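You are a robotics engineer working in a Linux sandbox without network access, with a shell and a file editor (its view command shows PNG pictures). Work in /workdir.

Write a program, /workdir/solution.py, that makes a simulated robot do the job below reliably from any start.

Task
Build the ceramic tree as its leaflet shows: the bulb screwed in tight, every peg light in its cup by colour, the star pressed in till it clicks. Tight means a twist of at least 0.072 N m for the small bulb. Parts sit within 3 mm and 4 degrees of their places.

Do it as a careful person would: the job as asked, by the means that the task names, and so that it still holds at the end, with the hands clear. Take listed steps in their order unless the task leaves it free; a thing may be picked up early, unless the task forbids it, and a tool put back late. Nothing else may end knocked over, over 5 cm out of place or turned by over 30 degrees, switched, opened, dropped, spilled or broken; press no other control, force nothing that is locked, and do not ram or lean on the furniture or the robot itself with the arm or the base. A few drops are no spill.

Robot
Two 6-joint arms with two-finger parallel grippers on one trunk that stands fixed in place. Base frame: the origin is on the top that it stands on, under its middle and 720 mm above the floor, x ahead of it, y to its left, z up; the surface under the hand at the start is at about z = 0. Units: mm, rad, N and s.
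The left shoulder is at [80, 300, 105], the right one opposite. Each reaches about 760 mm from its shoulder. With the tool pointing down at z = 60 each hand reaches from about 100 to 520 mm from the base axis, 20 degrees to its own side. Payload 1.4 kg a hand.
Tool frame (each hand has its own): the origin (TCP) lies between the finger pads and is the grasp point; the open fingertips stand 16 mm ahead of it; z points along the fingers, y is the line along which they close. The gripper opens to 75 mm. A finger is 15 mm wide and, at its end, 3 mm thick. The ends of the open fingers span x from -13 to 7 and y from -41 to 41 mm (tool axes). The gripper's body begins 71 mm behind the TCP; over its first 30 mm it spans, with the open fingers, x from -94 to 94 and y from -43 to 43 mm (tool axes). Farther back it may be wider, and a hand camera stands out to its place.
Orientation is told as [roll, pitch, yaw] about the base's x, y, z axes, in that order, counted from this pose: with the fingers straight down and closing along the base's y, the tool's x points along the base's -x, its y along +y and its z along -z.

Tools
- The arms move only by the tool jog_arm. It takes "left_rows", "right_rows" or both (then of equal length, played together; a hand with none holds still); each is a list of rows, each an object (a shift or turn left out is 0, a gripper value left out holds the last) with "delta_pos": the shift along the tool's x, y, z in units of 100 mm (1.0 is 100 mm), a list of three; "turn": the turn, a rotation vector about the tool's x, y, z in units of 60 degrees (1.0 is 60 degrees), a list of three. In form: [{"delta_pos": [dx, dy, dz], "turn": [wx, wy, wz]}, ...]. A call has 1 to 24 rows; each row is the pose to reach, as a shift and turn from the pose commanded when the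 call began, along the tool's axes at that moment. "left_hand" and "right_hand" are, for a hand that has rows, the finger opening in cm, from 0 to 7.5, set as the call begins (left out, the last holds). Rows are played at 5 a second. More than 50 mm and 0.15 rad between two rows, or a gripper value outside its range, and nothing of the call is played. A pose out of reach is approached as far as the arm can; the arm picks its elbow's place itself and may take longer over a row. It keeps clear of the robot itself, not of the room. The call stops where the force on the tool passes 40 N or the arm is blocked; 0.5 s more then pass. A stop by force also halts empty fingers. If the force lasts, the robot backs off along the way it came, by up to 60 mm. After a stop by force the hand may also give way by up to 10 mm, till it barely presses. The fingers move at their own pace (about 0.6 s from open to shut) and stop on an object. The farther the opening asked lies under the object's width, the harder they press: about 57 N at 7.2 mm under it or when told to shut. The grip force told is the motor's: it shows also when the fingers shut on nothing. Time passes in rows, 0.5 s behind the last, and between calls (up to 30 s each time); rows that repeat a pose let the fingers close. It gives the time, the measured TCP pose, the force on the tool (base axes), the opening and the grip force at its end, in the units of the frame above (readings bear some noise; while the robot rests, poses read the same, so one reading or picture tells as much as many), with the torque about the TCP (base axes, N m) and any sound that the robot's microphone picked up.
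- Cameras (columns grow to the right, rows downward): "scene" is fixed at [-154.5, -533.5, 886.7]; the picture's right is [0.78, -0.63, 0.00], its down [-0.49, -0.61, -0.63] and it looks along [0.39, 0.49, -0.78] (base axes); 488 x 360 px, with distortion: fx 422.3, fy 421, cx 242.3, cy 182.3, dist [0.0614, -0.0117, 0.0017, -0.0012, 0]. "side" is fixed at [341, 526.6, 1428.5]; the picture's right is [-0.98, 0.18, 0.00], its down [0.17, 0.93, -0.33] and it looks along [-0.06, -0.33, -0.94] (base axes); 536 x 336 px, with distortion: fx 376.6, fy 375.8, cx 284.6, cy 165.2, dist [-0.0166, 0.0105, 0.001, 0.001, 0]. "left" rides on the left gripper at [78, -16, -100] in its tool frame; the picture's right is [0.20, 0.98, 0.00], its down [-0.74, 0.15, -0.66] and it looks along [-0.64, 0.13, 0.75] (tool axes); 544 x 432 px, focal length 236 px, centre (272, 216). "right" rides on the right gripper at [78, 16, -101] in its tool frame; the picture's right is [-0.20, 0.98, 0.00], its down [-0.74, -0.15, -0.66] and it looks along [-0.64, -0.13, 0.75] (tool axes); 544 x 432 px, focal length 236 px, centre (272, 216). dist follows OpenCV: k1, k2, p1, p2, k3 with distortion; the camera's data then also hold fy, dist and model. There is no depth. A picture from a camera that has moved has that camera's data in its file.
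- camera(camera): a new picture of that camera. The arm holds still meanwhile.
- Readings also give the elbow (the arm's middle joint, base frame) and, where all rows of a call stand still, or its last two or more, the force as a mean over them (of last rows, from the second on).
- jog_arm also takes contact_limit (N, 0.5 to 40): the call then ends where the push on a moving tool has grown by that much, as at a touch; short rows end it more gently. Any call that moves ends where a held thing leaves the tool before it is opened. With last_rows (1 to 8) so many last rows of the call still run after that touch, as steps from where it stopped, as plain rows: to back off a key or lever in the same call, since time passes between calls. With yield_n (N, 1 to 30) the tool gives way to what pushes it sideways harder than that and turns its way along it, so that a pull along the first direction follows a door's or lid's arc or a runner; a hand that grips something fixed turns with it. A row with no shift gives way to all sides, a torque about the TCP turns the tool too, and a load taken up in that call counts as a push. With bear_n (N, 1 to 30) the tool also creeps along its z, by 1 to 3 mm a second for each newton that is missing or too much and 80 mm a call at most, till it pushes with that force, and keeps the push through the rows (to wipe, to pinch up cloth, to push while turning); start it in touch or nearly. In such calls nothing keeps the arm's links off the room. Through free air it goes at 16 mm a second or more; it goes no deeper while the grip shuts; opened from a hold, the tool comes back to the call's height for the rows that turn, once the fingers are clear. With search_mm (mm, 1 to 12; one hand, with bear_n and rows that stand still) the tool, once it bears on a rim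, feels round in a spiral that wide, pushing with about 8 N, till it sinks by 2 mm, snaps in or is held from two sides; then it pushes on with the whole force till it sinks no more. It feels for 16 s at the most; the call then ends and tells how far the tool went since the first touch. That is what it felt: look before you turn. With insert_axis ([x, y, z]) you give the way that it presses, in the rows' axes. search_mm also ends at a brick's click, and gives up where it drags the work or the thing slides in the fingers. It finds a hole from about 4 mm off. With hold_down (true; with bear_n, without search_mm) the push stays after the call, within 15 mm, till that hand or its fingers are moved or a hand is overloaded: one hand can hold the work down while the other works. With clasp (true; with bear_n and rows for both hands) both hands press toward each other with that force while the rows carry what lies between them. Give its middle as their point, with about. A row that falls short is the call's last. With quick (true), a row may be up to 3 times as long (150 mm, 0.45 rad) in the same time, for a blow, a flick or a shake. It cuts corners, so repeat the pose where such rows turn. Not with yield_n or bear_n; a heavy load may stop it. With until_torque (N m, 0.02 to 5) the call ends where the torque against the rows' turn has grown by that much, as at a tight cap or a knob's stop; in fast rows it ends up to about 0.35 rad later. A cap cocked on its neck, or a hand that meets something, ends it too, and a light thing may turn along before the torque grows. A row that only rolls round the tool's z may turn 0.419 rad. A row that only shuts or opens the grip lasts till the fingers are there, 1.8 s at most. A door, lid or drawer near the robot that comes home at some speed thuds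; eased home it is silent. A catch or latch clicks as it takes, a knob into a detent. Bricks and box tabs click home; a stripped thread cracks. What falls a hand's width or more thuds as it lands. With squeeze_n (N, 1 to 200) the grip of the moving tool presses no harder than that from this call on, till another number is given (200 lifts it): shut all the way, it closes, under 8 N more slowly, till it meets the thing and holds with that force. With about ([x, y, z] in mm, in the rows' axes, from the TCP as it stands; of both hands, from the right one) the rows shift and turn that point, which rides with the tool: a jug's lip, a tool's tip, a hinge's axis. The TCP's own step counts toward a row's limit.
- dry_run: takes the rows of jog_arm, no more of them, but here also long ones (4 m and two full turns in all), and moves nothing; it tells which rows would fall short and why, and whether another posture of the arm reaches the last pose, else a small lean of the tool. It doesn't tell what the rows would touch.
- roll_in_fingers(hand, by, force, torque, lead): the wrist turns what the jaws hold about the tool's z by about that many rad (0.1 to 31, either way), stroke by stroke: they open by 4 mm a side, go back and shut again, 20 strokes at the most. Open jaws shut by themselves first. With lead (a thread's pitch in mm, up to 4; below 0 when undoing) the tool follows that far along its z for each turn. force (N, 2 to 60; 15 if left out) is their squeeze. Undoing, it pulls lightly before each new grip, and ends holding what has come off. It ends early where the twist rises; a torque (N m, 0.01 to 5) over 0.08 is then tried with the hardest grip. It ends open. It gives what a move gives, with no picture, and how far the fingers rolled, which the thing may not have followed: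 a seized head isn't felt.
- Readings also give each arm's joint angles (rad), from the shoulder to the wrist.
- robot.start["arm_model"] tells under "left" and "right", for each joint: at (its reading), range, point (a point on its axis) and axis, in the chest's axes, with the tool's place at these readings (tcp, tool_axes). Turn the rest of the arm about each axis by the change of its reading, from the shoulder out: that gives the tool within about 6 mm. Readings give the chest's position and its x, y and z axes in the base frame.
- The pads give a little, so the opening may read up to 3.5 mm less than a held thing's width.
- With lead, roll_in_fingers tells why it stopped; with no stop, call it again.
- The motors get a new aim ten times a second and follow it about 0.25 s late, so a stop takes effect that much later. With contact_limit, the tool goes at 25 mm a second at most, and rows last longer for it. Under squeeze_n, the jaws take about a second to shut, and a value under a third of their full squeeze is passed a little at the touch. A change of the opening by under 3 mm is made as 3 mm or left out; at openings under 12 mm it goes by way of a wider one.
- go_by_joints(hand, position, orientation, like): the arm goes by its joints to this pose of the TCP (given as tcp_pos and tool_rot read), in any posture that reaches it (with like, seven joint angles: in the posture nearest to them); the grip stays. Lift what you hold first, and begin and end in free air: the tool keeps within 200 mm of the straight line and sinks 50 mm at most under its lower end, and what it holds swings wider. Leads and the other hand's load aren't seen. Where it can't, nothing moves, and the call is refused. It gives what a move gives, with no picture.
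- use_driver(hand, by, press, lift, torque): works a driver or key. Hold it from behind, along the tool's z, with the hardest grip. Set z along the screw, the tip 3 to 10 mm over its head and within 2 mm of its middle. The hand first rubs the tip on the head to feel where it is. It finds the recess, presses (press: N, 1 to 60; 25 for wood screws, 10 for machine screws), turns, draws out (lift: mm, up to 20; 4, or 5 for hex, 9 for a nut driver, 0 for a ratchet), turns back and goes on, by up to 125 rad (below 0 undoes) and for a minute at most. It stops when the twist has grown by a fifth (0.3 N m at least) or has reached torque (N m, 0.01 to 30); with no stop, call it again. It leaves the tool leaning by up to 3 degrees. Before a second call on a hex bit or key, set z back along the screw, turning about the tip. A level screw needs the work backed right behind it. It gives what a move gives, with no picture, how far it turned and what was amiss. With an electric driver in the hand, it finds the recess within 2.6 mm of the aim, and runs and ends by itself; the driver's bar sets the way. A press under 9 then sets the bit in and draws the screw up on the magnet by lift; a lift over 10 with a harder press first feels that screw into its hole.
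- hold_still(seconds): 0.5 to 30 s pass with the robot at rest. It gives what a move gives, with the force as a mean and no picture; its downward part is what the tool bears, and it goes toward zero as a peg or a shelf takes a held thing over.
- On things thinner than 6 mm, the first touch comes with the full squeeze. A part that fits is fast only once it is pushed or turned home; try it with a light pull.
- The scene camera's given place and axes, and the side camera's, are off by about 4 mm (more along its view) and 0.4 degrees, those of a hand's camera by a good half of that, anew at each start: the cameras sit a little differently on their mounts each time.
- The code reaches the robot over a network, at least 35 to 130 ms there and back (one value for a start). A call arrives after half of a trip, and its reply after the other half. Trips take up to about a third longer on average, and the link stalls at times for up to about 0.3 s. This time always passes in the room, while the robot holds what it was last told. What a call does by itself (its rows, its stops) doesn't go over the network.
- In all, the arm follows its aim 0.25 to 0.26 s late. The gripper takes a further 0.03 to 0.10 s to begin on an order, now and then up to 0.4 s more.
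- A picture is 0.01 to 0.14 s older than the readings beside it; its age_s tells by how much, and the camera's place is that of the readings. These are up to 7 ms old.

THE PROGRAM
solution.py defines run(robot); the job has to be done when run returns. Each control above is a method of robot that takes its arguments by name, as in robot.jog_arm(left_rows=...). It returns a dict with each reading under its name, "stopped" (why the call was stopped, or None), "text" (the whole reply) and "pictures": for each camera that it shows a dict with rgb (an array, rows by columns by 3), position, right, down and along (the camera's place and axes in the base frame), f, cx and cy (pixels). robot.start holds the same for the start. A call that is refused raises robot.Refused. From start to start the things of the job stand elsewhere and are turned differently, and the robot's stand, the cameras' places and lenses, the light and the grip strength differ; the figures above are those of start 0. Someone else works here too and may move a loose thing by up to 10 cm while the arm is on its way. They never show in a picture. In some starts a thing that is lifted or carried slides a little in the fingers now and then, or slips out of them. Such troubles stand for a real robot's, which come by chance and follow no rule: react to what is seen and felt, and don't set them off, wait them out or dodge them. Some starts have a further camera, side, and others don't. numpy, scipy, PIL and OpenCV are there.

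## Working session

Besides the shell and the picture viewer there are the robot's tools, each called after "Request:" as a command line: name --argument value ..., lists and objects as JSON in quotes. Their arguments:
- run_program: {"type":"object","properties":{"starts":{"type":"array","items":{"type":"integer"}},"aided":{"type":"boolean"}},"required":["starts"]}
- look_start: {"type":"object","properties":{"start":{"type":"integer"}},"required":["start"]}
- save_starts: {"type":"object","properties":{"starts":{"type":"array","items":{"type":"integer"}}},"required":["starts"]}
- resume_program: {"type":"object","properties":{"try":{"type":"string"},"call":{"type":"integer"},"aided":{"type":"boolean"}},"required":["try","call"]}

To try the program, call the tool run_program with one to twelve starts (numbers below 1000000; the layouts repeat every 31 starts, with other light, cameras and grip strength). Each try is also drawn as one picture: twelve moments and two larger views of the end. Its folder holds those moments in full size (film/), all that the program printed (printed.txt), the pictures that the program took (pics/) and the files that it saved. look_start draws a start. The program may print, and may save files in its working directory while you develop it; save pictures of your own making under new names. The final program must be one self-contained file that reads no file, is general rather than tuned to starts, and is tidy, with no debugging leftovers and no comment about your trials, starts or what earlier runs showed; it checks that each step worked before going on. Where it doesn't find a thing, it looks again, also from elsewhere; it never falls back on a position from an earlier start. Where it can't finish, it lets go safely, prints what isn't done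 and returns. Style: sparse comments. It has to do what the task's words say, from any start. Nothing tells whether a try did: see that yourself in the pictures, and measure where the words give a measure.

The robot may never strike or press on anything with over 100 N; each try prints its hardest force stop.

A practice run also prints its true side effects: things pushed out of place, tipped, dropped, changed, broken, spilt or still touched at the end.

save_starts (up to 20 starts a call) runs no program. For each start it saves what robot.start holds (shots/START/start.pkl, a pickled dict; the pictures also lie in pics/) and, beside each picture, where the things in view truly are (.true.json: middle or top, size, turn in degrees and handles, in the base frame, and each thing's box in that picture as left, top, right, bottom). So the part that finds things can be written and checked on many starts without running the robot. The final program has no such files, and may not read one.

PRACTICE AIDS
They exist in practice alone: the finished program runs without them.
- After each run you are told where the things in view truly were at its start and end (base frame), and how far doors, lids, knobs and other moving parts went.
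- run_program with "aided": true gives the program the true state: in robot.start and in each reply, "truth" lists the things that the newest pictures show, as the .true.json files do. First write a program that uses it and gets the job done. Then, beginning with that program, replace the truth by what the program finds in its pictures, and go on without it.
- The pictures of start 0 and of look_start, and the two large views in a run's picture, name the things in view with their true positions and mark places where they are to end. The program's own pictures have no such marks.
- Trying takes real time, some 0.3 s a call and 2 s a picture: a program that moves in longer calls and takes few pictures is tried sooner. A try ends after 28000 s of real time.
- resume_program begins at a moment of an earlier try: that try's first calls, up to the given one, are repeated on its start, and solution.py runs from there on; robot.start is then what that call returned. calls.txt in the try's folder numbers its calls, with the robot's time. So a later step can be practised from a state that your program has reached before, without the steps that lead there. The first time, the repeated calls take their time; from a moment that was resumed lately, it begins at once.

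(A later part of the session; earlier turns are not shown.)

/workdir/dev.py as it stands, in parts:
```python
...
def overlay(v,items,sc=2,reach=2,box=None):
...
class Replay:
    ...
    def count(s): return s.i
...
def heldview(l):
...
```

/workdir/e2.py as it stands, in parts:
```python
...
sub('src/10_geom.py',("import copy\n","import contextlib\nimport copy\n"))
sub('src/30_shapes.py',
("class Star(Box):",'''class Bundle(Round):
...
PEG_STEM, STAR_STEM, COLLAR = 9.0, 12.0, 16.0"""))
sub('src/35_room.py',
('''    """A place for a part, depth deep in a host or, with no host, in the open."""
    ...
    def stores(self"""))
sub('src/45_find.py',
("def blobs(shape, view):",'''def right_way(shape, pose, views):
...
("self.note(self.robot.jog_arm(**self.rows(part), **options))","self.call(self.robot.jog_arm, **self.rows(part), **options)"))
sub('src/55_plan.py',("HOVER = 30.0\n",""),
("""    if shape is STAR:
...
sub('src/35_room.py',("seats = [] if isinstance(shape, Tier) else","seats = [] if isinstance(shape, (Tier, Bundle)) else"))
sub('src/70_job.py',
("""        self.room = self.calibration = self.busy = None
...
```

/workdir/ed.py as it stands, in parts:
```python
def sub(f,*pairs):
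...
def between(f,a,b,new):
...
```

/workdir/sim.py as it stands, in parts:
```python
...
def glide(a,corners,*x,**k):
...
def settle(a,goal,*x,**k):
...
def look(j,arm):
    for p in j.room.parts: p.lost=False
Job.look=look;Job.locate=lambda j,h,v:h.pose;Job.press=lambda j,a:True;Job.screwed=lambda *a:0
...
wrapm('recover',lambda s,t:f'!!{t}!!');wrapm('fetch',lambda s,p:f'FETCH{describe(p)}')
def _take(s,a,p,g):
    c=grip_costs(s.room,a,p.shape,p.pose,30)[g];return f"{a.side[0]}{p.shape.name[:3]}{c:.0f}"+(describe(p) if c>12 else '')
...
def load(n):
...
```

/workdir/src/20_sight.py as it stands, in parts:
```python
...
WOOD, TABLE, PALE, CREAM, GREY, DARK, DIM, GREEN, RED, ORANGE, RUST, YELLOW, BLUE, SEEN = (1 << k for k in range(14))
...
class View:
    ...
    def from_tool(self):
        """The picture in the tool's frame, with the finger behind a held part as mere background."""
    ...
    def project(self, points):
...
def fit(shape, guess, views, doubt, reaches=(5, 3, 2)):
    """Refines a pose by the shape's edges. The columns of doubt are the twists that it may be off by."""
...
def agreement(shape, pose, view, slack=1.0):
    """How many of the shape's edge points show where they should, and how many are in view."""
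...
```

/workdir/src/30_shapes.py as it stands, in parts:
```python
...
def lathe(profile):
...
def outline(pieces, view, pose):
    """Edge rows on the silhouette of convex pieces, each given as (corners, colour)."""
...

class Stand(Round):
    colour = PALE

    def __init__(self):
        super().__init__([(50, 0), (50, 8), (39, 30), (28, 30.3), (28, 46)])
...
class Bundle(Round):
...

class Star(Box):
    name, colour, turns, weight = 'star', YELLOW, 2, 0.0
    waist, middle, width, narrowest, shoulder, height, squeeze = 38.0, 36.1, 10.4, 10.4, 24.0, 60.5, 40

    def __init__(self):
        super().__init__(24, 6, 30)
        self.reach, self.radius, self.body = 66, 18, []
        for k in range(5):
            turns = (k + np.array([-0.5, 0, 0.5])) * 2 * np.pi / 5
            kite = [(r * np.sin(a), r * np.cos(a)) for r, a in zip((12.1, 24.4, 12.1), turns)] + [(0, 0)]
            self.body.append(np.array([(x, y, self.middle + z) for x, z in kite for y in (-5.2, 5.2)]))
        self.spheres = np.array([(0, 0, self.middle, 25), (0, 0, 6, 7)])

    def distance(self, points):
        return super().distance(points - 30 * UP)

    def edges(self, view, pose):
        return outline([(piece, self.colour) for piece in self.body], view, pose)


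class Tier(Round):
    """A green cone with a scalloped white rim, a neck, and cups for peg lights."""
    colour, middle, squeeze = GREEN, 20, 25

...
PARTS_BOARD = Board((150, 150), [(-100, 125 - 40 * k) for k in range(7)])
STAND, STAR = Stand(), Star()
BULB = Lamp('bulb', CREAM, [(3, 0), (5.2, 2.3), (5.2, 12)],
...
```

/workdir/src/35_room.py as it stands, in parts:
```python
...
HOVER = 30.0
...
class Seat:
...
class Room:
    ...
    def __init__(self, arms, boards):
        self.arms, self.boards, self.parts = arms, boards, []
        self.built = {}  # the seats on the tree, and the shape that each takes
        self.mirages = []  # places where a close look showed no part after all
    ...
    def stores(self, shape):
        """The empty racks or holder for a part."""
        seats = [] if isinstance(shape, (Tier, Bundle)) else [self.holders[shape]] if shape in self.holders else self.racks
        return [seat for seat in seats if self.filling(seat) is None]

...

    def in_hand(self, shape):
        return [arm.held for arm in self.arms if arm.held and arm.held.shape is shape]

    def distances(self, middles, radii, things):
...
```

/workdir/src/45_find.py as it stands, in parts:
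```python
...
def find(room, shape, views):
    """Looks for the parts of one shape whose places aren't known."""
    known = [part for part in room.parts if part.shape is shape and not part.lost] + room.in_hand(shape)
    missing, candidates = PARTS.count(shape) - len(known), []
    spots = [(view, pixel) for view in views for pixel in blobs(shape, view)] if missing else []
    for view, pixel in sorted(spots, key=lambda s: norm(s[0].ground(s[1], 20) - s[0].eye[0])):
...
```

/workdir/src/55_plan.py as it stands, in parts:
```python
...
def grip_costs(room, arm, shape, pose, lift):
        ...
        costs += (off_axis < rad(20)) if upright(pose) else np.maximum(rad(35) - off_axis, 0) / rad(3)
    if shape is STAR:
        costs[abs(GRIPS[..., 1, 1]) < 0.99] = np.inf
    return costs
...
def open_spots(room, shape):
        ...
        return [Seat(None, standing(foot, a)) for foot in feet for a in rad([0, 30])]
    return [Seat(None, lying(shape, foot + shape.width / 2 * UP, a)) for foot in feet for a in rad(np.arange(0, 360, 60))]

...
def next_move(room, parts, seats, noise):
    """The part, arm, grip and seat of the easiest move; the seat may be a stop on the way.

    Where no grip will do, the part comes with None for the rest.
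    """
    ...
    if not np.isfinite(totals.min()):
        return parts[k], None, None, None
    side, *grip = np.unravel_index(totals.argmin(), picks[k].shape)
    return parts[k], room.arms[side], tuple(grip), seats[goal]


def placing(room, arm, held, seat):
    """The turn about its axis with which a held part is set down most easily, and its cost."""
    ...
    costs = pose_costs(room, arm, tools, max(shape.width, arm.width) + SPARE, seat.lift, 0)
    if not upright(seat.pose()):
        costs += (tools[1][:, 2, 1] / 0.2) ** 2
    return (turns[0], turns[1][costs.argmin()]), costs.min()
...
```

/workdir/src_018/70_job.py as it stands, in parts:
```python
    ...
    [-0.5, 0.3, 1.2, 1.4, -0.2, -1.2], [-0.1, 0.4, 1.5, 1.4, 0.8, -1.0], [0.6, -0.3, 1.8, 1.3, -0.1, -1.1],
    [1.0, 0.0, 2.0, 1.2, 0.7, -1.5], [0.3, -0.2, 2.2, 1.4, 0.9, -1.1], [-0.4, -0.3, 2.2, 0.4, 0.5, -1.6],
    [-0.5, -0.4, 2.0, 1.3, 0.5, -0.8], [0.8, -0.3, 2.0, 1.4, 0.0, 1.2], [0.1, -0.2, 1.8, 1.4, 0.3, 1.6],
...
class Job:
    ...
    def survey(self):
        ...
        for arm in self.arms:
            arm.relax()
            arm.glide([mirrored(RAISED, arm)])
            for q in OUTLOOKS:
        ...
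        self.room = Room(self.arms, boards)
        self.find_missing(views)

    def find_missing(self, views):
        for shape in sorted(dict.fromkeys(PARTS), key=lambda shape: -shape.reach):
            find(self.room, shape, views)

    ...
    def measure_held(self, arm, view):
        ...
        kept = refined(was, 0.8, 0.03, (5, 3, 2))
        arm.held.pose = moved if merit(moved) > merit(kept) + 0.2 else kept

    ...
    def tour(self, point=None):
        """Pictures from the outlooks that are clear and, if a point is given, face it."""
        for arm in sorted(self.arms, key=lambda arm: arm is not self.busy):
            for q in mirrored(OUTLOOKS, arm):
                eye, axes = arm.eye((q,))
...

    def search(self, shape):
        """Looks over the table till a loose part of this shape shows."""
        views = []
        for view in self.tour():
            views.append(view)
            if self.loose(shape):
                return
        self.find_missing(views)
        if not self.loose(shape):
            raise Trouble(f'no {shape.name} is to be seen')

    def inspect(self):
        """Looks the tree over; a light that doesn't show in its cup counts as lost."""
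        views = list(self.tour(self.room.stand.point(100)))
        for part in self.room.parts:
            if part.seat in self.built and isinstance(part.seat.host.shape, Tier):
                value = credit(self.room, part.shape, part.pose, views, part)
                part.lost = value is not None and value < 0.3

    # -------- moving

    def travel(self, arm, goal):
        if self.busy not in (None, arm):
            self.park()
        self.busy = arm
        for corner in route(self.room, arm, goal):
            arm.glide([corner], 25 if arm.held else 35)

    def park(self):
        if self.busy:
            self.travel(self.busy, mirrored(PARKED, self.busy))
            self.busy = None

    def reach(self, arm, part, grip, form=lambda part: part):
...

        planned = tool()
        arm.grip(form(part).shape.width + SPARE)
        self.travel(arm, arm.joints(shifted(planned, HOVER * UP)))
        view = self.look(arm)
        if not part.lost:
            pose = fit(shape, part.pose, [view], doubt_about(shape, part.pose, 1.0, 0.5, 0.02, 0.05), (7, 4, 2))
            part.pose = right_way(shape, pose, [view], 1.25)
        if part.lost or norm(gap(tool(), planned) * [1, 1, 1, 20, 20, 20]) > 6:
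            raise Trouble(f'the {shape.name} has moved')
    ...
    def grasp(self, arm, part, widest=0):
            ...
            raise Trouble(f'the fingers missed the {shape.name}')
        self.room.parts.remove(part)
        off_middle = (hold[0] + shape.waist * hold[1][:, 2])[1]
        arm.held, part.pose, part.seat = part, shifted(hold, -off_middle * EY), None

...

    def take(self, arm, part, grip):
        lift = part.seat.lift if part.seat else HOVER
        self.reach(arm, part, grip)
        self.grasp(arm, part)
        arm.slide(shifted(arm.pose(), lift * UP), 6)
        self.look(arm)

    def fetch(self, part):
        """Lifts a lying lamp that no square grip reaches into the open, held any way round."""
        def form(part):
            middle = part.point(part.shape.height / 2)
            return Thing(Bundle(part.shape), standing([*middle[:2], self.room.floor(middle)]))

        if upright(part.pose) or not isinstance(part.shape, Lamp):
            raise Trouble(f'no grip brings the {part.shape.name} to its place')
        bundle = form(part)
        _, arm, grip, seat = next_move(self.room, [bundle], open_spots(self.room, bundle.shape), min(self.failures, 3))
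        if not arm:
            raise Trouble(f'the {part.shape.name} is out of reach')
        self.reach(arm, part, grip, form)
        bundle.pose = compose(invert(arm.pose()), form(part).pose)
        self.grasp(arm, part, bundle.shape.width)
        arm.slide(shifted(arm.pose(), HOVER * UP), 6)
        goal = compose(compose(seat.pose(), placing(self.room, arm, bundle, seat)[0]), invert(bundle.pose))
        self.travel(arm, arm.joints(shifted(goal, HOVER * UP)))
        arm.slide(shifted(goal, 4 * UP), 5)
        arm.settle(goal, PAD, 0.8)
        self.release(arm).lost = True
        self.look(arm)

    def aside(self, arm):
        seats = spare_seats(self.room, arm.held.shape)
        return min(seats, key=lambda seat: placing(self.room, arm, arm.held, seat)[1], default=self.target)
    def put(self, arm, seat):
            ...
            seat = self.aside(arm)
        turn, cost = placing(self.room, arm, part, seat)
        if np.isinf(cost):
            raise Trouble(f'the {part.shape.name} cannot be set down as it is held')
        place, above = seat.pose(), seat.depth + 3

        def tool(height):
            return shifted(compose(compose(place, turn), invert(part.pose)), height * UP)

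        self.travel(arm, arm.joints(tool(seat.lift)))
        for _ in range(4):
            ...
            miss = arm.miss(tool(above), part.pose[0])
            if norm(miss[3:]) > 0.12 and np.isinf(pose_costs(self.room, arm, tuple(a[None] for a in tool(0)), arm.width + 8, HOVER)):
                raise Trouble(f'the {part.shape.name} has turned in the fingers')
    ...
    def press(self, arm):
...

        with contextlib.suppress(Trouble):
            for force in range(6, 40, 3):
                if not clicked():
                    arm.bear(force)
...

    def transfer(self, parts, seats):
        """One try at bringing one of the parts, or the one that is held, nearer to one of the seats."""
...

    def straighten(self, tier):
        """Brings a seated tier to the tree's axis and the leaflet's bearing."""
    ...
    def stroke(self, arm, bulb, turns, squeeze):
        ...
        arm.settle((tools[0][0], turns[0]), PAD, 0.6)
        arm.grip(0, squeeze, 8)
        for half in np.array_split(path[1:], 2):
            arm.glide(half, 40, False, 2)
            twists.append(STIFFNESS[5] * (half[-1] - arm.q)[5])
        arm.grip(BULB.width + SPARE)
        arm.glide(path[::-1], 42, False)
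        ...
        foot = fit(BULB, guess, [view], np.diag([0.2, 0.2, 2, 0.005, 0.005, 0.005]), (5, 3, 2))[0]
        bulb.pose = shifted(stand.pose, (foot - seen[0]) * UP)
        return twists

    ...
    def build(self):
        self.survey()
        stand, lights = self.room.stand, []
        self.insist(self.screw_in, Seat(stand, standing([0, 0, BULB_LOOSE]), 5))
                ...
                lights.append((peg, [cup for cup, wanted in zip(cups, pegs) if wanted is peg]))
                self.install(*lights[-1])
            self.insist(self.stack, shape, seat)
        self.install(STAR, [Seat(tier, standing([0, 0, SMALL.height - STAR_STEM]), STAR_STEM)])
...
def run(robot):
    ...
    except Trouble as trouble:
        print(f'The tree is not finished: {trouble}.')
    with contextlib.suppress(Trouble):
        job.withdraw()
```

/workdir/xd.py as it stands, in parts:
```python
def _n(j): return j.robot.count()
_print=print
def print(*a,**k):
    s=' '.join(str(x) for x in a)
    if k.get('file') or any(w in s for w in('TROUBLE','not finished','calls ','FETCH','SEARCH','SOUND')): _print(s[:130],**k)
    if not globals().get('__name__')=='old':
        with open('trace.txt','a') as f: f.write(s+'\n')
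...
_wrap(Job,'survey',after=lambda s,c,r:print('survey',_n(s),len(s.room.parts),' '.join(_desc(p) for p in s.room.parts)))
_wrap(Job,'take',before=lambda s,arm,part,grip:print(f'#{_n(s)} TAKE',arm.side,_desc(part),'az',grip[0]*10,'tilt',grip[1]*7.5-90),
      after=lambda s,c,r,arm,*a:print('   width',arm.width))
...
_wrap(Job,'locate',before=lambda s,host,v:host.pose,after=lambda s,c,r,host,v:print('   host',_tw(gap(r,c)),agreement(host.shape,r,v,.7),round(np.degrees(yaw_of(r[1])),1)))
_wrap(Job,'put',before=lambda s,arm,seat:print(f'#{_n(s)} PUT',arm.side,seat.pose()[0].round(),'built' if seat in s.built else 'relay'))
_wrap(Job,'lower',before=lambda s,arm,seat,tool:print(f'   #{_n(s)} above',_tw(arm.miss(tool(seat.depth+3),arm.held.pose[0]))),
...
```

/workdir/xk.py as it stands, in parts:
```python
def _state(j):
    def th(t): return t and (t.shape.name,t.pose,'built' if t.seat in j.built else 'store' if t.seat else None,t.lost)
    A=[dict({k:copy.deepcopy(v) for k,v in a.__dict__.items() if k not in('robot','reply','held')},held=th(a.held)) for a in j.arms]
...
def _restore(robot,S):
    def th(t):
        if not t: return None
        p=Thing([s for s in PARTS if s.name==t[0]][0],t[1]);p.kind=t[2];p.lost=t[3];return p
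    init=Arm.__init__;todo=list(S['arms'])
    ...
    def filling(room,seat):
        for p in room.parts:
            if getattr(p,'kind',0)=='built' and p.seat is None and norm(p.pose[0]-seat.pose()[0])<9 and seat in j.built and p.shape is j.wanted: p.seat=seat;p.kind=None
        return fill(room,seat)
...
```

```bash
cd /workdir && python3 - <<'E'
from ed import *
between('src/30_shapes.py',"class Star(Box):","class Tier(",'''class Star(Box):
    """The star, as it is gripped by its faces or, when it lies flat, by two of its tips."""
    name, colour, turns, weight = 'star', YELLOW, 2, 0.0
    middle, shoulder, height, squeeze = 36.1, 24.0, 60.5, 40

    def __init__(self, closing, waist, width):
        super().__init__(24, 6, 30)
        self.closing, self.waist, self.width, self.narrowest = closing, waist, width, width
        self.reach, self.radius, self.body = 66, 18, [lathe([(3, 0), (3, 12), (4.5, 12.5), (4.5, 24)])]
        for k in range(5):
            turns = (k + np.array([-0.5, 0, 0.5])) * 2 * np.pi / 5
            kite = [(r * np.sin(a), r * np.cos(a)) for r, a in zip((12.1, 24.4, 12.1), turns)] + [(0, 0)]
            self.body.append(np.array([(x, y, self.middle + z) for x, z in kite for y in (-5.2, 5.2)]))
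        self.spheres = np.array([(0, 0, self.middle, 25), (0, 0, 6, 7)])

    def distance(self, points):
        return super().distance(points - 30 * UP)

    def edges(self, view, pose):
        return outline([(piece, self.colour) for piece in self.body[1:]], view, pose)


''')
sub('src/30_shapes.py',("STAND, STAR = Stand(), Star()","STAND, STAR, STAR_TIPS = Stand(), Star(EY, 38.0, 10.4), Star(EX, 43.6, 46.4)"),
("class Stand(Round):\n    colour = PALE\n\n","class Stand(Round):\n"))
sub('src/35_room.py',("""        seats = [] if isinstance(shape, (Tier, Bundle)) else [self.holders[shape]] if shape in self.holders else self.racks
""","""        seats = [self.holders[shape]] if shape in self.holders else self.racks * isinstance(shape, Lamp)
"""))
sub('src/55_plan.py',("""    if shape is STAR:
        costs[abs(GRIPS[..., 1, 1]) < 0.99] = np.inf""","""    if isinstance(shape, Star):
        costs[abs(GRIPS[..., 1] @ shape.closing) < 0.99] = np.inf"""),
("foot + shape.width / 2 * UP, a))","foot + (STAR if shape is STAR_TIPS else shape).width / 2 * UP, a))"),
("def placing(room, arm, held, seat):","def placing(room, arm, held, seat, noise=0):"),
("    if not upright(seat.pose()):\n        costs += (tools","    costs += noise * RANDOM.random(len(costs))\n    if not upright(seat.pose()):\n        costs += (tools"))
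s=open('src/70_job.py').read().replace('self.built','self.room.built');open('src/70_job.py','w').write(s)
sub('src/70_job.py',
("[1.0, 0.0, 2.0, 1.2, 0.7, -1.5]","[0.8, 0.0, 2.0, 1.2, 0.5, -1.5]"),
("        self.room.built = []  # the seats on the tree\n        self.failures = 0\n","        self.failures = 0  # in a row\n"),
("            arm.relax()\n            arm.glide([mirrored(RAISED","            arm.errors = ARM_USUAL\n            arm.relax()\n            arm.glide([mirrored(RAISED"),
("        self.find_missing(views)\n\n    def find_missing","        self.find_missing(views)\n        for part in self.room.parts:\n            part.sure = True\n\n    def find_missing"),
("arm.held.pose = moved if merit(moved) > merit(kept) + 0.2 else kept","arm.held.pose = moved if merit(moved) > max(merit(kept) + 0.2, 1) else kept"),
("""        for arm in sorted(self.arms, key=lambda arm: arm is not self.busy):
""","""        if self.busy:
            yield self.look(self.busy)
        for arm in sorted(self.arms, key=lambda arm: arm is not self.busy):
"""),
("""            pose = fit(shape, part.pose, [view], doubt_about(shape, part.pose, 1.0, 0.5, 0.02, 0.05), (7, 4, 2))
            part.pose = right_way(shape, pose, [view], 1.25)
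""","""            part.pose = fit(shape, part.pose, [view], doubt_about(shape, part.pose, 1.0, 0.5, 0.02, 0.05), (7, 4, 2))
"""),
("        planned = tool()\n","        planned = tool()\n        part.snags[self.arms.index(arm)] += 4 * ((GRIPS * GRIPS[grip]).sum((2, 3)) > 2.85)\n"),
("        self.room.parts.remove(part)\n        off_middle","        self.room.parts.remove(part)\n        part.snags[:] = 0\n        off_middle"),
("""    def take(self, arm, part, grip):
        lift = part.seat.lift if part.seat else HOVER
        self.reach(arm, part, grip)
        self.grasp(arm, part)
""","""    def take(self, arm, part, grip, form=lambda part: part):
        lift = part.seat.lift if part.seat else HOVER
        self.reach(arm, part, grip, form)
        self.grasp(arm, part, form(part).shape.width)
"""),
("turn, cost = placing(self.room, arm, part, seat)\n","turn, cost = placing(self.room, arm, part, seat, min(self.failures, 3))\n"),
("        place, above = seat.pose(), seat.depth + 3\n","        place, above = seat.pose(), seat.depth + 3\n        aim_off = 0.45 * min(self.failures, 3) * heading(2.4 * self.failures)\n"),
("invert(part.pose)), height * UP)\n\n        self.travel(arm, arm.joints(tool(seat.lift)))","invert(part.pose)), height * UP + aim_off)\n\n        self.travel(arm, arm.joints(tool(seat.lift)))"),
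("tuple(a[None] for a in tool(0)), arm.width + 8, HOVER))","tuple(a[None] for a in tool(0)), arm.width + 8, HOVER, 0))"),
)
between('src/70_job.py',"    def search(self, shape):","    def inspect(",'''    def search(self, shape):
        """Looks over the table till a missing part of this shape shows."""
        views, known = [], len(self.room.known(shape))
        for view in self.tour():
            views.append(view)
            if len(self.room.known(shape)) > known:
                return
        self.room.mirages.clear()
        find(self.room, shape, views)
        if len(self.room.known(shape)) <= known:
            raise Trouble(f'a {shape.name} is not to be seen')

    def examine(self, part):
        """Looks at a newly found part from close above, to be sure of it and of how it lies."""
        shape, point, views = part.shape, part.point(part.shape.middle), []

        def nearby():
            return [other for other in self.room.known(shape)
                    if not other.sure and norm(other.point(shape.middle) - point) < 40 + shape.radius]

        for arm, q in vantages(self.room, point, shape.radius):
            self.travel(arm, q)
            views.append(self.look(arm))
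        for other in nearby():
            other.lost = True
        find(self.room, shape, views)
        if not nearby():
            self.room.mirages.append(point)
        for other in nearby():
            other.sure = True

''')
sub('src/70_job.py',("[part for part in self.room.parts if part.shape is shape and not part.lost and part.seat not in self.room.built]","[part for part in self.room.known(shape) if part.seat not in self.room.built]"))
sub('src/35_room.py',("    def in_hand(self, shape):\n        return [arm.held for arm in self.arms if arm.held and arm.held.shape is shape]\n",
"    def known(self, shape):\n        return [part for part in self.parts if part.shape is shape and not part.lost]\n"))
sub('src/45_find.py',("""    known = [part for part in room.parts if part.shape is shape and not part.lost] + room.in_hand(shape)
    missing, candidates = PARTS.count(shape) - len(known), []
""","""    held = [arm.held.shape for arm in room.arms if arm.held]
    missing, candidates = PARTS.count(shape) - held.count(shape) - len(room.known(shape)), []
"""))
between('src/70_job.py',"    def fetch(self, part):","    def aside(",'''    def fetch(self, part):
        """Lifts a lying lamp that no square grip reaches into the open, held any way round."""
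        def form(part):
            middle = part.point(part.shape.height / 2)
            return Thing(Bundle(part.shape), standing([*middle[:2], self.room.floor(middle)]))

        bundle = form(part)
        bundle.snags = part.snags
        _, arm, grip, seat = next_move(self.room, [bundle], open_spots(self.room, bundle.shape), min(self.failures, 3))
        if not arm:
            raise Trouble(f'the {part.shape.name} is out of reach')
        self.reach(arm, part, grip, form)
        bundle.pose = compose(invert(arm.pose()), form(part).pose)
        self.grasp(arm, part, bundle.shape.width)
        with contextlib.suppress(Trouble):
            arm.slide(shifted(arm.pose(), HOVER * UP), 6)
            goal = compose(compose(seat.pose(), placing(self.room, arm, bundle, seat)[0]), invert(bundle.pose))
            self.travel(arm, arm.joints(shifted(goal, HOVER * UP)))
            arm.slide(shifted(goal, 4 * UP), 5)
            arm.settle(goal, PAD, 0.8)
        if arm.pose()[0][2] < 50:
            self.release(arm).lost = True
            self.look(arm)

''')
between('src/70_job.py',"    def transfer(self, parts, seats):","    def straighten(",'''    def pick(self, shape, parts, seats):
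        """Takes up the part that is the easiest to bring to one of the seats, or does what has to come first."""
        def form(part):
            return Thing(STAR_TIPS, part.pose) if shape is STAR and not upright(part.pose) else part

        doubtful = [part for part in parts if not part.sure]
        if not parts:
            return self.search(shape)
        if doubtful:
            return self.examine(doubtful[0])
        k, arm, grip, self.target = next_move(self.room, [form(part) for part in parts], seats, min(self.failures, 3))
        if isinstance(shape, Lamp) and not upright(parts[k].pose) and (not arm or parts[k].snags.max() > 10):
            return self.fetch(parts[k])
        if not arm:
            parts[k].sure = False
            raise Trouble(f'no grip brings the {shape.name} to its place')
        self.take(arm, parts[k], grip, form)

    def transfer(self, shape, parts, seats):
        """One try at bringing one of the parts, or the one that is held, nearer to one of the seats."""
        try:
            if not self.holding():
                self.pick(shape, parts, seats)
            if self.holding():
                stuck = not self.target or self.failures % 5 == 4
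                self.put(self.busy, self.aside(self.busy) if stuck else self.target)
                self.failures = 0
        except Trouble as trouble:
            self.recover(trouble)

    def install(self, shape, seats):
        """Fills the seats with parts of one shape."""
        self.room.built.update(dict.fromkeys(seats, shape))
        self.failures = 0
        for _ in range(16 + 6 * len(seats)):
            if not self.room.empty_seats(shape):
                return
            if self.failures < 10:
                self.transfer(shape, self.loose(shape), self.room.empty_seats(shape))
        self.withdraw()
        raise Trouble(f'the {shape.name} could not be brought to its place')

    def make_room(self):
        """Takes away the parts that the large tier would cover or touch."""
        def too_near(part):
            middle = part.point(part.shape.height / 2)
            return not (part.seat or part.lost) and self.room.off_tree(middle) < (25 if part.shape.height > 60 else 15)

        for _ in range(16):
            near = self.holding() or next((part for part in self.room.parts if part.shape is not LARGE and too_near(part)), None)
            if not near:
                return
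            self.transfer(near.shape, [near], spare_seats(self.room, near.shape))
        raise Trouble('there is no room for the tree')

''')
sub('src/55_plan.py',("return parts[k], None, None, None","return k, None, None, None"),("return parts[k], room.arms[side]","return k, room.arms[side]"),
('''"""The part, arm, grip and seat of the easiest move; the seat may be a stop on the way.

    Where no grip will do, the part comes with None for the rest.''','''"""The part's index and the arm, grip and seat of the easiest move; the seat may be a stop on the way.

    Where no grip will do, the index comes with None for the rest.'''))
sub('src/70_job.py',
("""        arm.grip(0, squeeze, 8)
        for half""","""        arm.grip(0, squeeze, 8)
        if arm.width < BULB.width - 6:
            bulb.seat, bulb.lost = None, True
            raise Trouble('the bulb is not in its socket')
        for half"""),
("""        bulb.pose = shifted(stand.pose, (foot - seen[0]) * UP)
""","""        bulb.pose = shifted(stand.pose, np.clip((foot - seen[0])[2], BULB_HOME - 1, BULB_LOOSE + 2) * UP)
"""),
("        self.survey()\n","        self.insist(self.survey)\n"),
("""                self.install(*lights[-1])
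""","""                with contextlib.suppress(Trouble):
                    self.install(*lights[-1])
"""),
("""        print(f'The tree is not finished: {trouble}.')
""","""        fitted = [shape for seat, shape in job.room.built.items() if job.room.filling(seat)] if job.room else []
        left = [shape.name for shape in dict.fromkeys(PARTS) if fitted.count(shape) < PARTS.count(shape)]
        print(f'The tree is not finished: {trouble}. Not in place: {", ".join(left) or "nothing else"}.')
"""))
sub('xk.py',("'built' if t.seat in j.built","'built' if t.seat in j.room.built"),("seat in j.built and","seat in room.built and"),("p.lost=t[3];return p","p.lost=t[3];p.sure=True;return p"))
sub('xd.py',("seat in s.built","seat in s.room.built"),("lambda s,arm,part,grip:print(f'#{_n(s)} TAKE'","lambda s,arm,part,grip,*a:print(f'#{_n(s)} TAKE'"),
("""    if k.get('file') or any(w in s for w in('TROUBLE','not finished','calls ','FETCH','SEARCH','SOUND')): _print(s[:130],**k)
""","""    if k.get('file') or any(w in s for w in('not finished','calls ')): _print(s[:200],**k)
    elif any(w in s for w in('TROUBLE','FETCH','SEARCH','thud','crack')) and len(_said)<9: _said.append(s);_print(s[:75])
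"""),("_print=print\n","_print=print;_said=[]\n"))
open('xd.py','a').write("_wrap(Job,'examine',before=lambda s,p:print(f'#{_n(s)} EXAMINE',_desc(p)),after=lambda s,c,r,p:print('   found',[_desc(x) for x in s.room.known(p.shape) if not x.seat]))\n")
sub('sim.py',("seat in s.built","seat in s.room.built"),("def _take(s,a,p,g):","def _take(s,a,p,g,*x):"),("for p in j.room.parts: p.lost=False","for p in j.room.parts: p.lost=False;p.sure=True"))
E
cat /tmp/bash_jobs.1000/f723fa3a0774/rc; ls runs/018_*/held.pkl; cat > t37.py <<'E'
from dev import *
import types
bad=[]
for d in sorted(glob.glob('runs/018_*/held.pkl')):
    first=None
    for l in pickle.load(open(d,'rb')):
        if sys.argv[1] not in l['name']: continue
        v,sh=heldview(l);a=v.arm;a.held=Thing(sh,l['was']);a.pose=lambda:standing([0,0,0])
        if sh is BULB and first is not None and l['call']-last<20: a.held.pose=first
        was=a.held.pose
        j=types.SimpleNamespace(room=types.SimpleNamespace(in_sight=lambda *a:True));Job.measure_held(j,a,v);first=a.held.pose;last=l['call']
        t=carry(PAD-was[0])@gap(a.held.pose,was);vt=v.from_tool()
        print(d[14:-9],l['call'],sh.name,t[:3].round(1),np.degrees(t[3:]).round(1),round(likeness(sh,a.held.pose,vt)[0],2),agreement(sh,a.held.pose,vt,.7))
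        bad.append(overlay(vt,[(sh,a.held.pose)],2,2,(PAD,60)));cv2.putText(bad[-1],d[14:-9]+' '+str(l['call']),(3,14),0,.5,(0,255,255))
bad=bad[:42];bad+=[bad[0]*0]*(-len(bad)%7);cv2.imwrite('v/a.png',np.vstack([np.hstack(bad[i:i+7]) for i in range(0,len(bad),7)]))
E
OMP_NUM_THREADS=1 python3 t37.py bulb
```

```text
runs/018_start26/held.pkl
runs/018_start31/held.pkl
runs/018_start36/held.pkl
runs/018_start48/held.pkl
runs/018_start49/held.pkl
runs/018_start9/held.pkl
26 60 bulb [-0.1  0.1  0.4] [-0.3  0.2 -0.5] 0.9 [51 59]
26 64 bulb [-0.4 -0.1  0.2] [-0.3 -0.3 -0.5] 0.8 [38 58]
26 67 bulb [ 0.1  0.1 -0.1] [ 0.2 -0.2  0.3] 0.84 [50 58]
26 76 bulb [-1.1 -0.1  0.4] [0.  9.5 0.1] 0.89 [46 56]
26 85 bulb [ 1.6 -0.  -0.1] [ 0.6 -7.5  0.9] 0.88 [51 58]
26 107 bulb [-4.3  1.3 -0.8] [ 0.1 31.4  0.1] 0.93 [39 55]
31 105 bulb [-0.3  1.3  1.2] [0.3 2.4 0.3] 0.59 [29 58]
31 110 bulb [ 0.   0.2 -0.7] [ 0.2 -2.3  0.4] 0.56 [25 59]
31 112 bulb [0.2 0.2 0.2] [-0.1  1.2 -0.1] 0.53 [17 59]
36 60 bulb [-0.1 -0.4  0.4] [-0.5  1.3  0.1] 0.94 [85 98]
36 63 bulb [-0.1  0.1  0.2] [ 0.1 -0.7 -0.1] 0.95 [59 99]
36 66 bulb [0.  0.1 0. ] [ 0.   0.5 -0. ] 0.94 [56 93]
36 68 bulb [ 0.  -0.1 -0.1] [ 0.1 -0.3 -0. ] 0.92 [62 94]
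48 61 bulb [ 0.  -0.4  0.3] [-0.2  0.7  0. ] 0.94 [79 95]
48 64 bulb [-0.1  0.2  0. ] [ 0.1 -0.3 -0.1] 0.93 [69 95]
48 68 bulb [ 0.1  0.  -0. ] [-0.3 -0.3  0.1] 0.93 [59 90]
49 68 bulb [ 1.4 -0.9  0.6] [-0.  -0.2  0.3] 0.55 [  8 106]
49 71 bulb [ 0.1 -0.3  0. ] [-0.1 -0.4  0.3] 0.55 [  5 103]
49 104 bulb [-0.6 -0.3 -0.2] [-0.1  1.8 -0.2] 0.96 [48 62]
49 107 bulb [ 0.3 -0.2  0.5] [-0.  -0.8 -0. ] 0.91 [55 60]
49 109 bulb [-0.   0.1  0.2] [ 0.2 -0.1  0.2] 0.89 [44 61]
9 62 bulb [ 0.2  0.2 -0.1] [ 0.  -0.9 -0.7] 0.82 [82 99]
9 66 bulb [ 0.  -0.1  0.6] [-0.   1.5  0.3] 0.82 [67 98]
9 69 bulb [ 0.  -0.   0.1] [0.  0.7 0.1] 0.82 [54 92]
9 93 bulb [-1.2 -0.   0.7] [-0.2  0.8  0.6] 0.89 [ 87 109]
9 97 bulb [-0.3  0.1  0.4] [-0.3  0.3  0.9] 0.91 [ 61 122]
9 100 bulb [-0.5 -0.1  0.4] [0.1 0.8 0.1] 0.91 [ 59 117]
9 104 bulb [ 0.1 -0.  -0.2] [ 0.3  0.9 -0.8] 0.87 [ 60 107]
9 108 bulb [-0.9 -0.2  0.4] [-0.   1.6  0. ] 0.83 [ 52 103]
9 132 bulb [-1.6  0.4  1. ] [ 0.3  4.3 -1.4] 0.88 [ 80 102]
9 134 bulb [ 0.4 -0.1  0.1] [-0.  -1.  -0.1] 0.83 [ 67 105]
9 137 bulb [-0.5  0.1  0.1] [ 0.1  1.3 -0.4] 0.86 [53 96]
9 161 bulb [-1.5  0.1 -0.1] [-0.1  5.  -0.2] 0.96 [47 68]
9 165 bulb [0.  0.  0.3] [ 0.  -3.   0.1] 0.92 [52 59]
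9 168 bulb [-0.  -0.   0.2] [ 0.1 -0.9  0.2] 0.88 [48 61]cat: /tmp/bash_jobs.1000/f723fa3a0774/rc: No such file or directory
```

View /workdir/v/a.png

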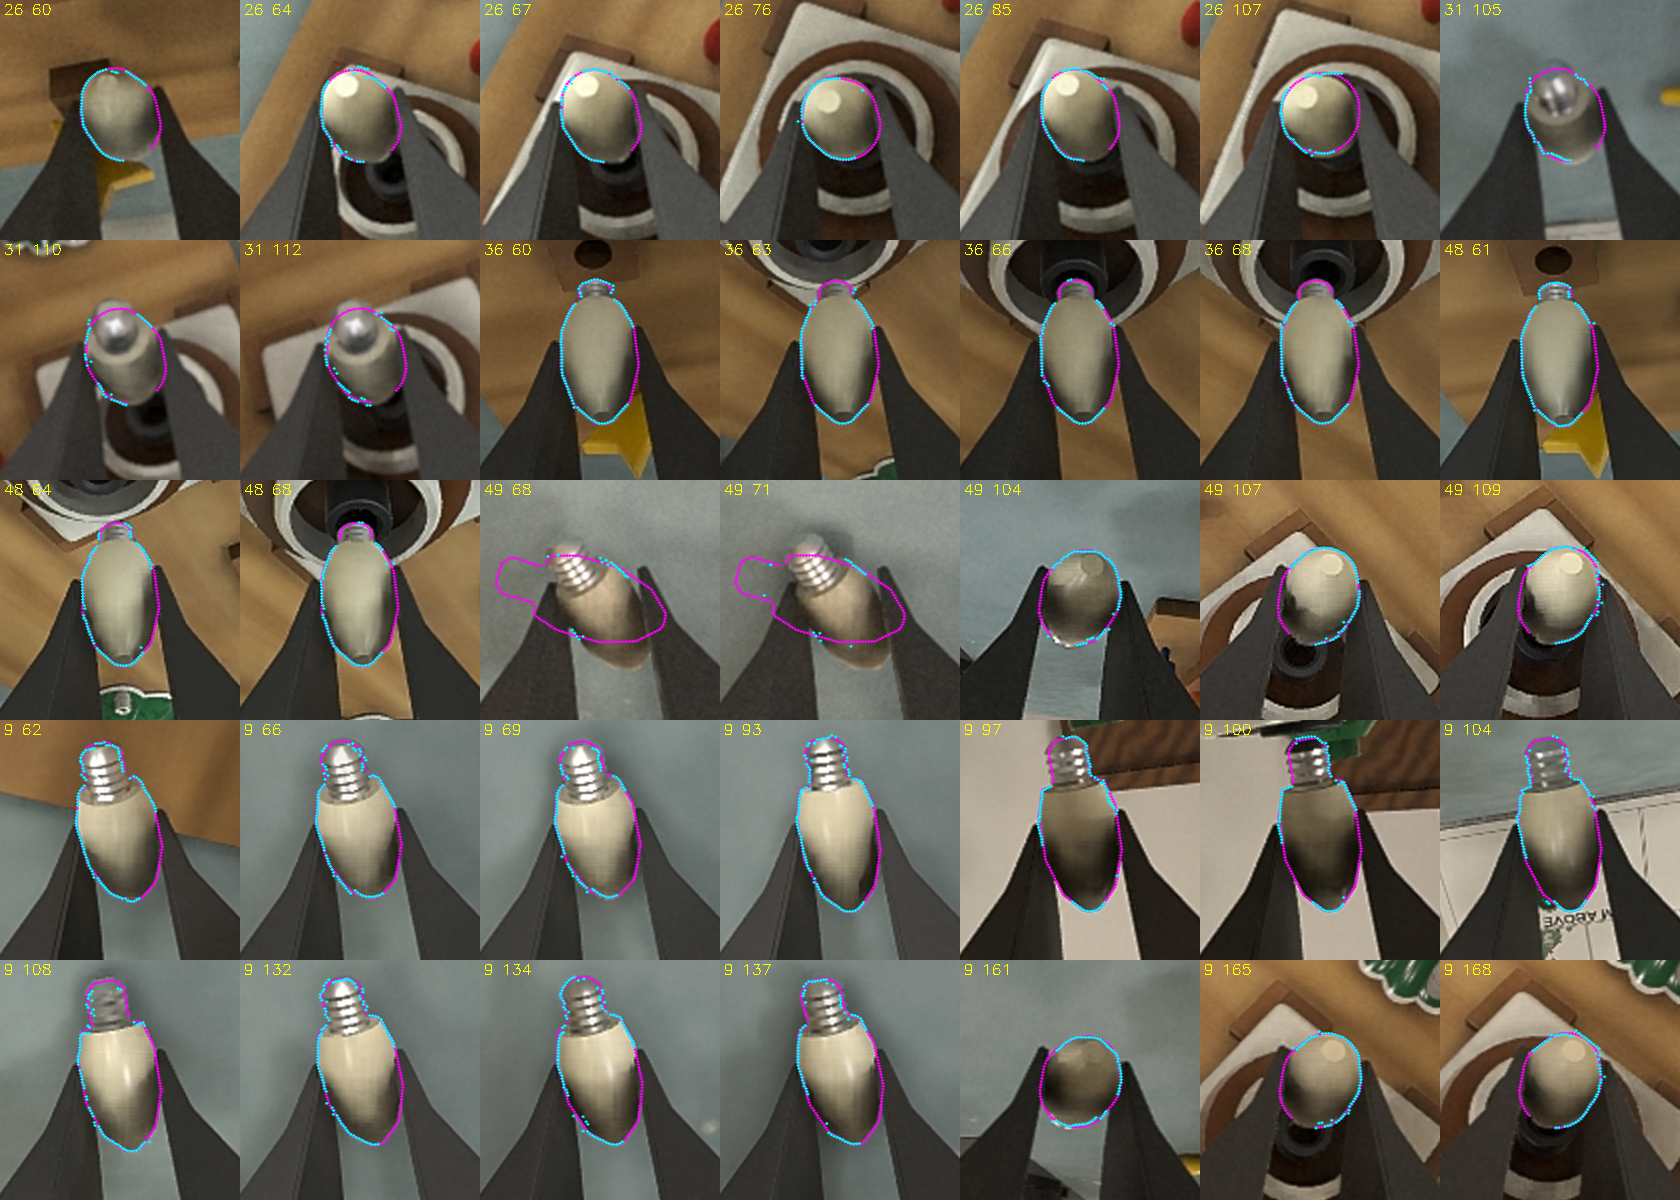

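```bash
cd /workdir && ps aux --sort=-%cpu | head -4 | cut -c1-150; export OMP_NUM_THREADS=1 OPENBLAS_NUM_THREADS=1; for k in peg star tier; do python3 t37.py $k > /tmp/h_$k.txt; python3 - <<E
import re,numpy as np
L=open('/tmp/h_$k.txt').read().strip().split('\n');v=np.array([float(re.search(r'\] ([\d.]+) \[',l)[1]) for l in L])
print('$k',len(v),np.percentile(v,[0,2,5,25,50]));print('\n'.join(L[i] for i in np.argsort(v)[:4]))
E
done
```

```text
USER       PID %CPU %MEM    VSZ   RSS TTY      STAT START   TIME COMMAND
peg 98 [0.     0.     0.6995 0.82   0.89  ]
49 870 orange peg light [0. 0. 0.] [0. 0. 0.] 0.0 [ 0 89]
49 872 orange peg light [0. 0. 0.] [0. 0. 0.] 0.0 [ 0 89]
49 879 orange peg light [-0. -0. -0.] [ 0.  0. -0.] 0.0 [ 6 89]
9 873 orange peg light [-0.1  0.  -0.1] [-0.  0.  0.] 0.0 [ 8 80]
star 12 [0.82   0.82   0.82   0.8475 0.87  ]
49 990 star [ 0.7 -0.4  0.9] [ 0.5  2.9 -0.7] 0.82 [ 46 131]
49 992 star [-0.5 -0.4 -1.2] [ 1.6 -2.5  0.5] 0.82 [ 53 133]
49 941 star [-0. -0.  0.] [-0.4  0.9  0.1] 0.84 [ 63 134]
49 927 star [-0.1 -0.1  0. ] [ 0.  -0.3  0.3] 0.85 [ 64 135]
tier 31 [0.56 0.56 0.56 0.72 0.81]
49 759 small tier [-0.  -0.   0.1] [-0.  0. -0.] 0.56 [143 249]
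9 798 small tier [-0.   0.1  0.1] [ 0.   0.1 -0.1] 0.56 [127 249]
49 763 small tier [ 0.   0.  -0.1] [ 0.1 -0.1  0. ] 0.56 [139 249]
9 792 small tier [-0.1  0.1  0.2] [-0.2  2.6 -2. ] 0.57 [122 249]
```

```bash
cd /workdir && kill -- -$(cat /tmp/bash_jobs.1000/f723fa3a0774/pid); grep -c . /tmp/h_peg.txt; grep orange /tmp/h_peg.txt | cut -c1-90; cat > t38.py <<'E'
from dev import *
ims=[]
for d in sorted(glob.glob('runs/018_*/held.pkl')):
    for l in pickle.load(open(d,'rb')):
        if 'peg' not in l['name']: continue
        v,sh=heldview(l);v=v.from_tool();p=l['now'];L=np.log(cv2.GaussianBlur(v.rgb,(0,0),.7)+4)-np.log(v.arm.grey+4)
        u=v.project(np.array([p[0]+p[1][:,2]*z+[0,y,0] for z in(14,17,20,23) for y in(-2,0,2)])).round().astype(int);r,g,b=L[u[:,1],u[:,0]].T
        ims.append((sh.name,np.median(r-b),np.median(g-(r+b)/2),np.median((r+g+b)/3),likeness(sh,p,v)[0],d[14:-9],l['call']))
for n in('orange','red','yellow','blue'):
    A=np.array([x[1:5] for x in ims if n in x[0]]);print(n,len(A),np.percentile(A,[0,10,50,90,100],axis=0).T.round(2).tolist())
for x in ims:
    if x[4]<.75: print(x[0],np.round(x[1:5],2),x[5:])
E
python3 t38.py; python3 t23.py runs/018_start49 2 170,100,400,330 861 870 879; cp v/a.png v/b.png; python3 t23.py runs/018_start9 2 170,100,400,330 865 873 887; python3 -c "
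import cv2,numpy as np
cv2.imwrite('v/a.png',np.vstack([cv2.imread('v/b.png'),cv2.imread('v/a.png')]))"
```

```text
98
49 796 orange peg light [ 0.6  0.1 -0.5] [-0.   1.1  0. ] 0.82 [62 76]
49 799 orange peg light [ 0.7  0.2 -0.7] [-0.3  0.7  0.2] 0.75 [49 74]
49 802 orange peg light [ 0.1  0.2 -0.1] [-0.1  0.1  0.1] 0.78 [46 72]
49 829 orange peg light [-0.2 -0.  -0.6] [ 0.2 -0.6 -0.2] 0.82 [55 70]
49 832 orange peg light [ 0.3 -0.1 -0.1] [-0.1 -0.1  0.1] 0.8 [47 67]
49 837 orange peg light [ 0.1  0.1 -0.3] [ 0.1  0.7 -0. ] 0.81 [48 68]
49 864 orange peg light [-0.6  0.  -0.4] [-0.  -0.2  0. ] 0.75 [66 81]
49 867 orange peg light [-0.2 -0.  -0.2] [ 0.3  0.5 -0.3] 0.71 [35 77]
49 870 orange peg light [0. 0. 0.] [0. 0. 0.] 0.0 [ 0 89]
49 872 orange peg light [0. 0. 0.] [0. 0. 0.] 0.0 [ 0 89]
49 879 orange peg light [-0. -0. -0.] [ 0.  0. -0.] 0.0 [ 6 89]
9 832 orange peg light [ 0.   0.4 -0.5] [ 0.   0.7 -0. ] 0.77 [55 70]
9 835 orange peg light [ 0.4  0.1 -0.3] [-0.5 -0.1  0.3] 0.78 [49 67]
9 840 orange peg light [ 0.1 -0.1  0.3] [ 0.3 -0.3 -0.2] 0.81 [44 66]
9 867 orange peg light [0.1 0.3 0. ] [ 0.5 -0.7 -0.4] 0.72 [54 75]
9 870 orange peg light [ 0.2 -0.1 -0. ] [ 0. -0. -0.] 0.75 [39 72]
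9 873 orange peg light [-0.1  0.  -0.1] [-0.  0.  0.] 0.0 [ 8 80]
orange 17 [[-0.2, -0.16, 1.4, 1.5, 1.54], [0.04, 0.08, 0.14, 0.56, 0.57], [-0.14, -0.05, 0.11, 0.28, 0.32], [0.0, 0.0, 0.75, 0.82, 0.82]]
red 39 [[1.14, 1.24, 1.38, 1.48, 1.53], [-0.61, -0.57, -0.54, -0.47, -0.44], [-0.97, -0.84, -0.14, 0.03, 0.09], [0.81, 0.89, 0.93, 0.95, 0.98]]
yellow 18 [[1.29, 1.34, 1.52, 1.79, 1.94], [0.4, 0.47, 0.59, 0.71, 0.77], [-0.59, -0.53, -0.05, 0.35, 0.38], [0.64, 0.78, 0.85, 0.88, 0.89]]
blue 24 [[-1.44, -1.25, -1.13, -0.99, -0.56], [-0.07, -0.06, -0.04, -0.01, 0.04], [-0.72, -0.5, 0.12, 0.29, 0.35], [0.83, 0.87, 0.89, 0.93, 0.94]]
yellow peg light [1.42 0.52 0.36 0.64] ('49', 402)
orange peg light [1.2  0.04 0.03 0.75] ('49', 799)
orange peg light [1.39 0.1  0.16 0.75] ('49', 864)
orange peg light [1.35 0.12 0.14 0.7 ] ('49', 867)
orange peg light [-0.17  0.57 -0.02  0.  ] ('49', 870)
orange peg light [-0.2   0.56  0.08  0.  ] ('49', 872)
orange peg light [-0.16  0.57 -0.    0.  ] ('49', 879)
orange peg light [1.51 0.17 0.26 0.72] ('9', 867)
orange peg light [1.46 0.14 0.18 0.75] ('9', 870)
orange peg light [-0.08  0.27  0.32  0.  ] ('9', 873)
```

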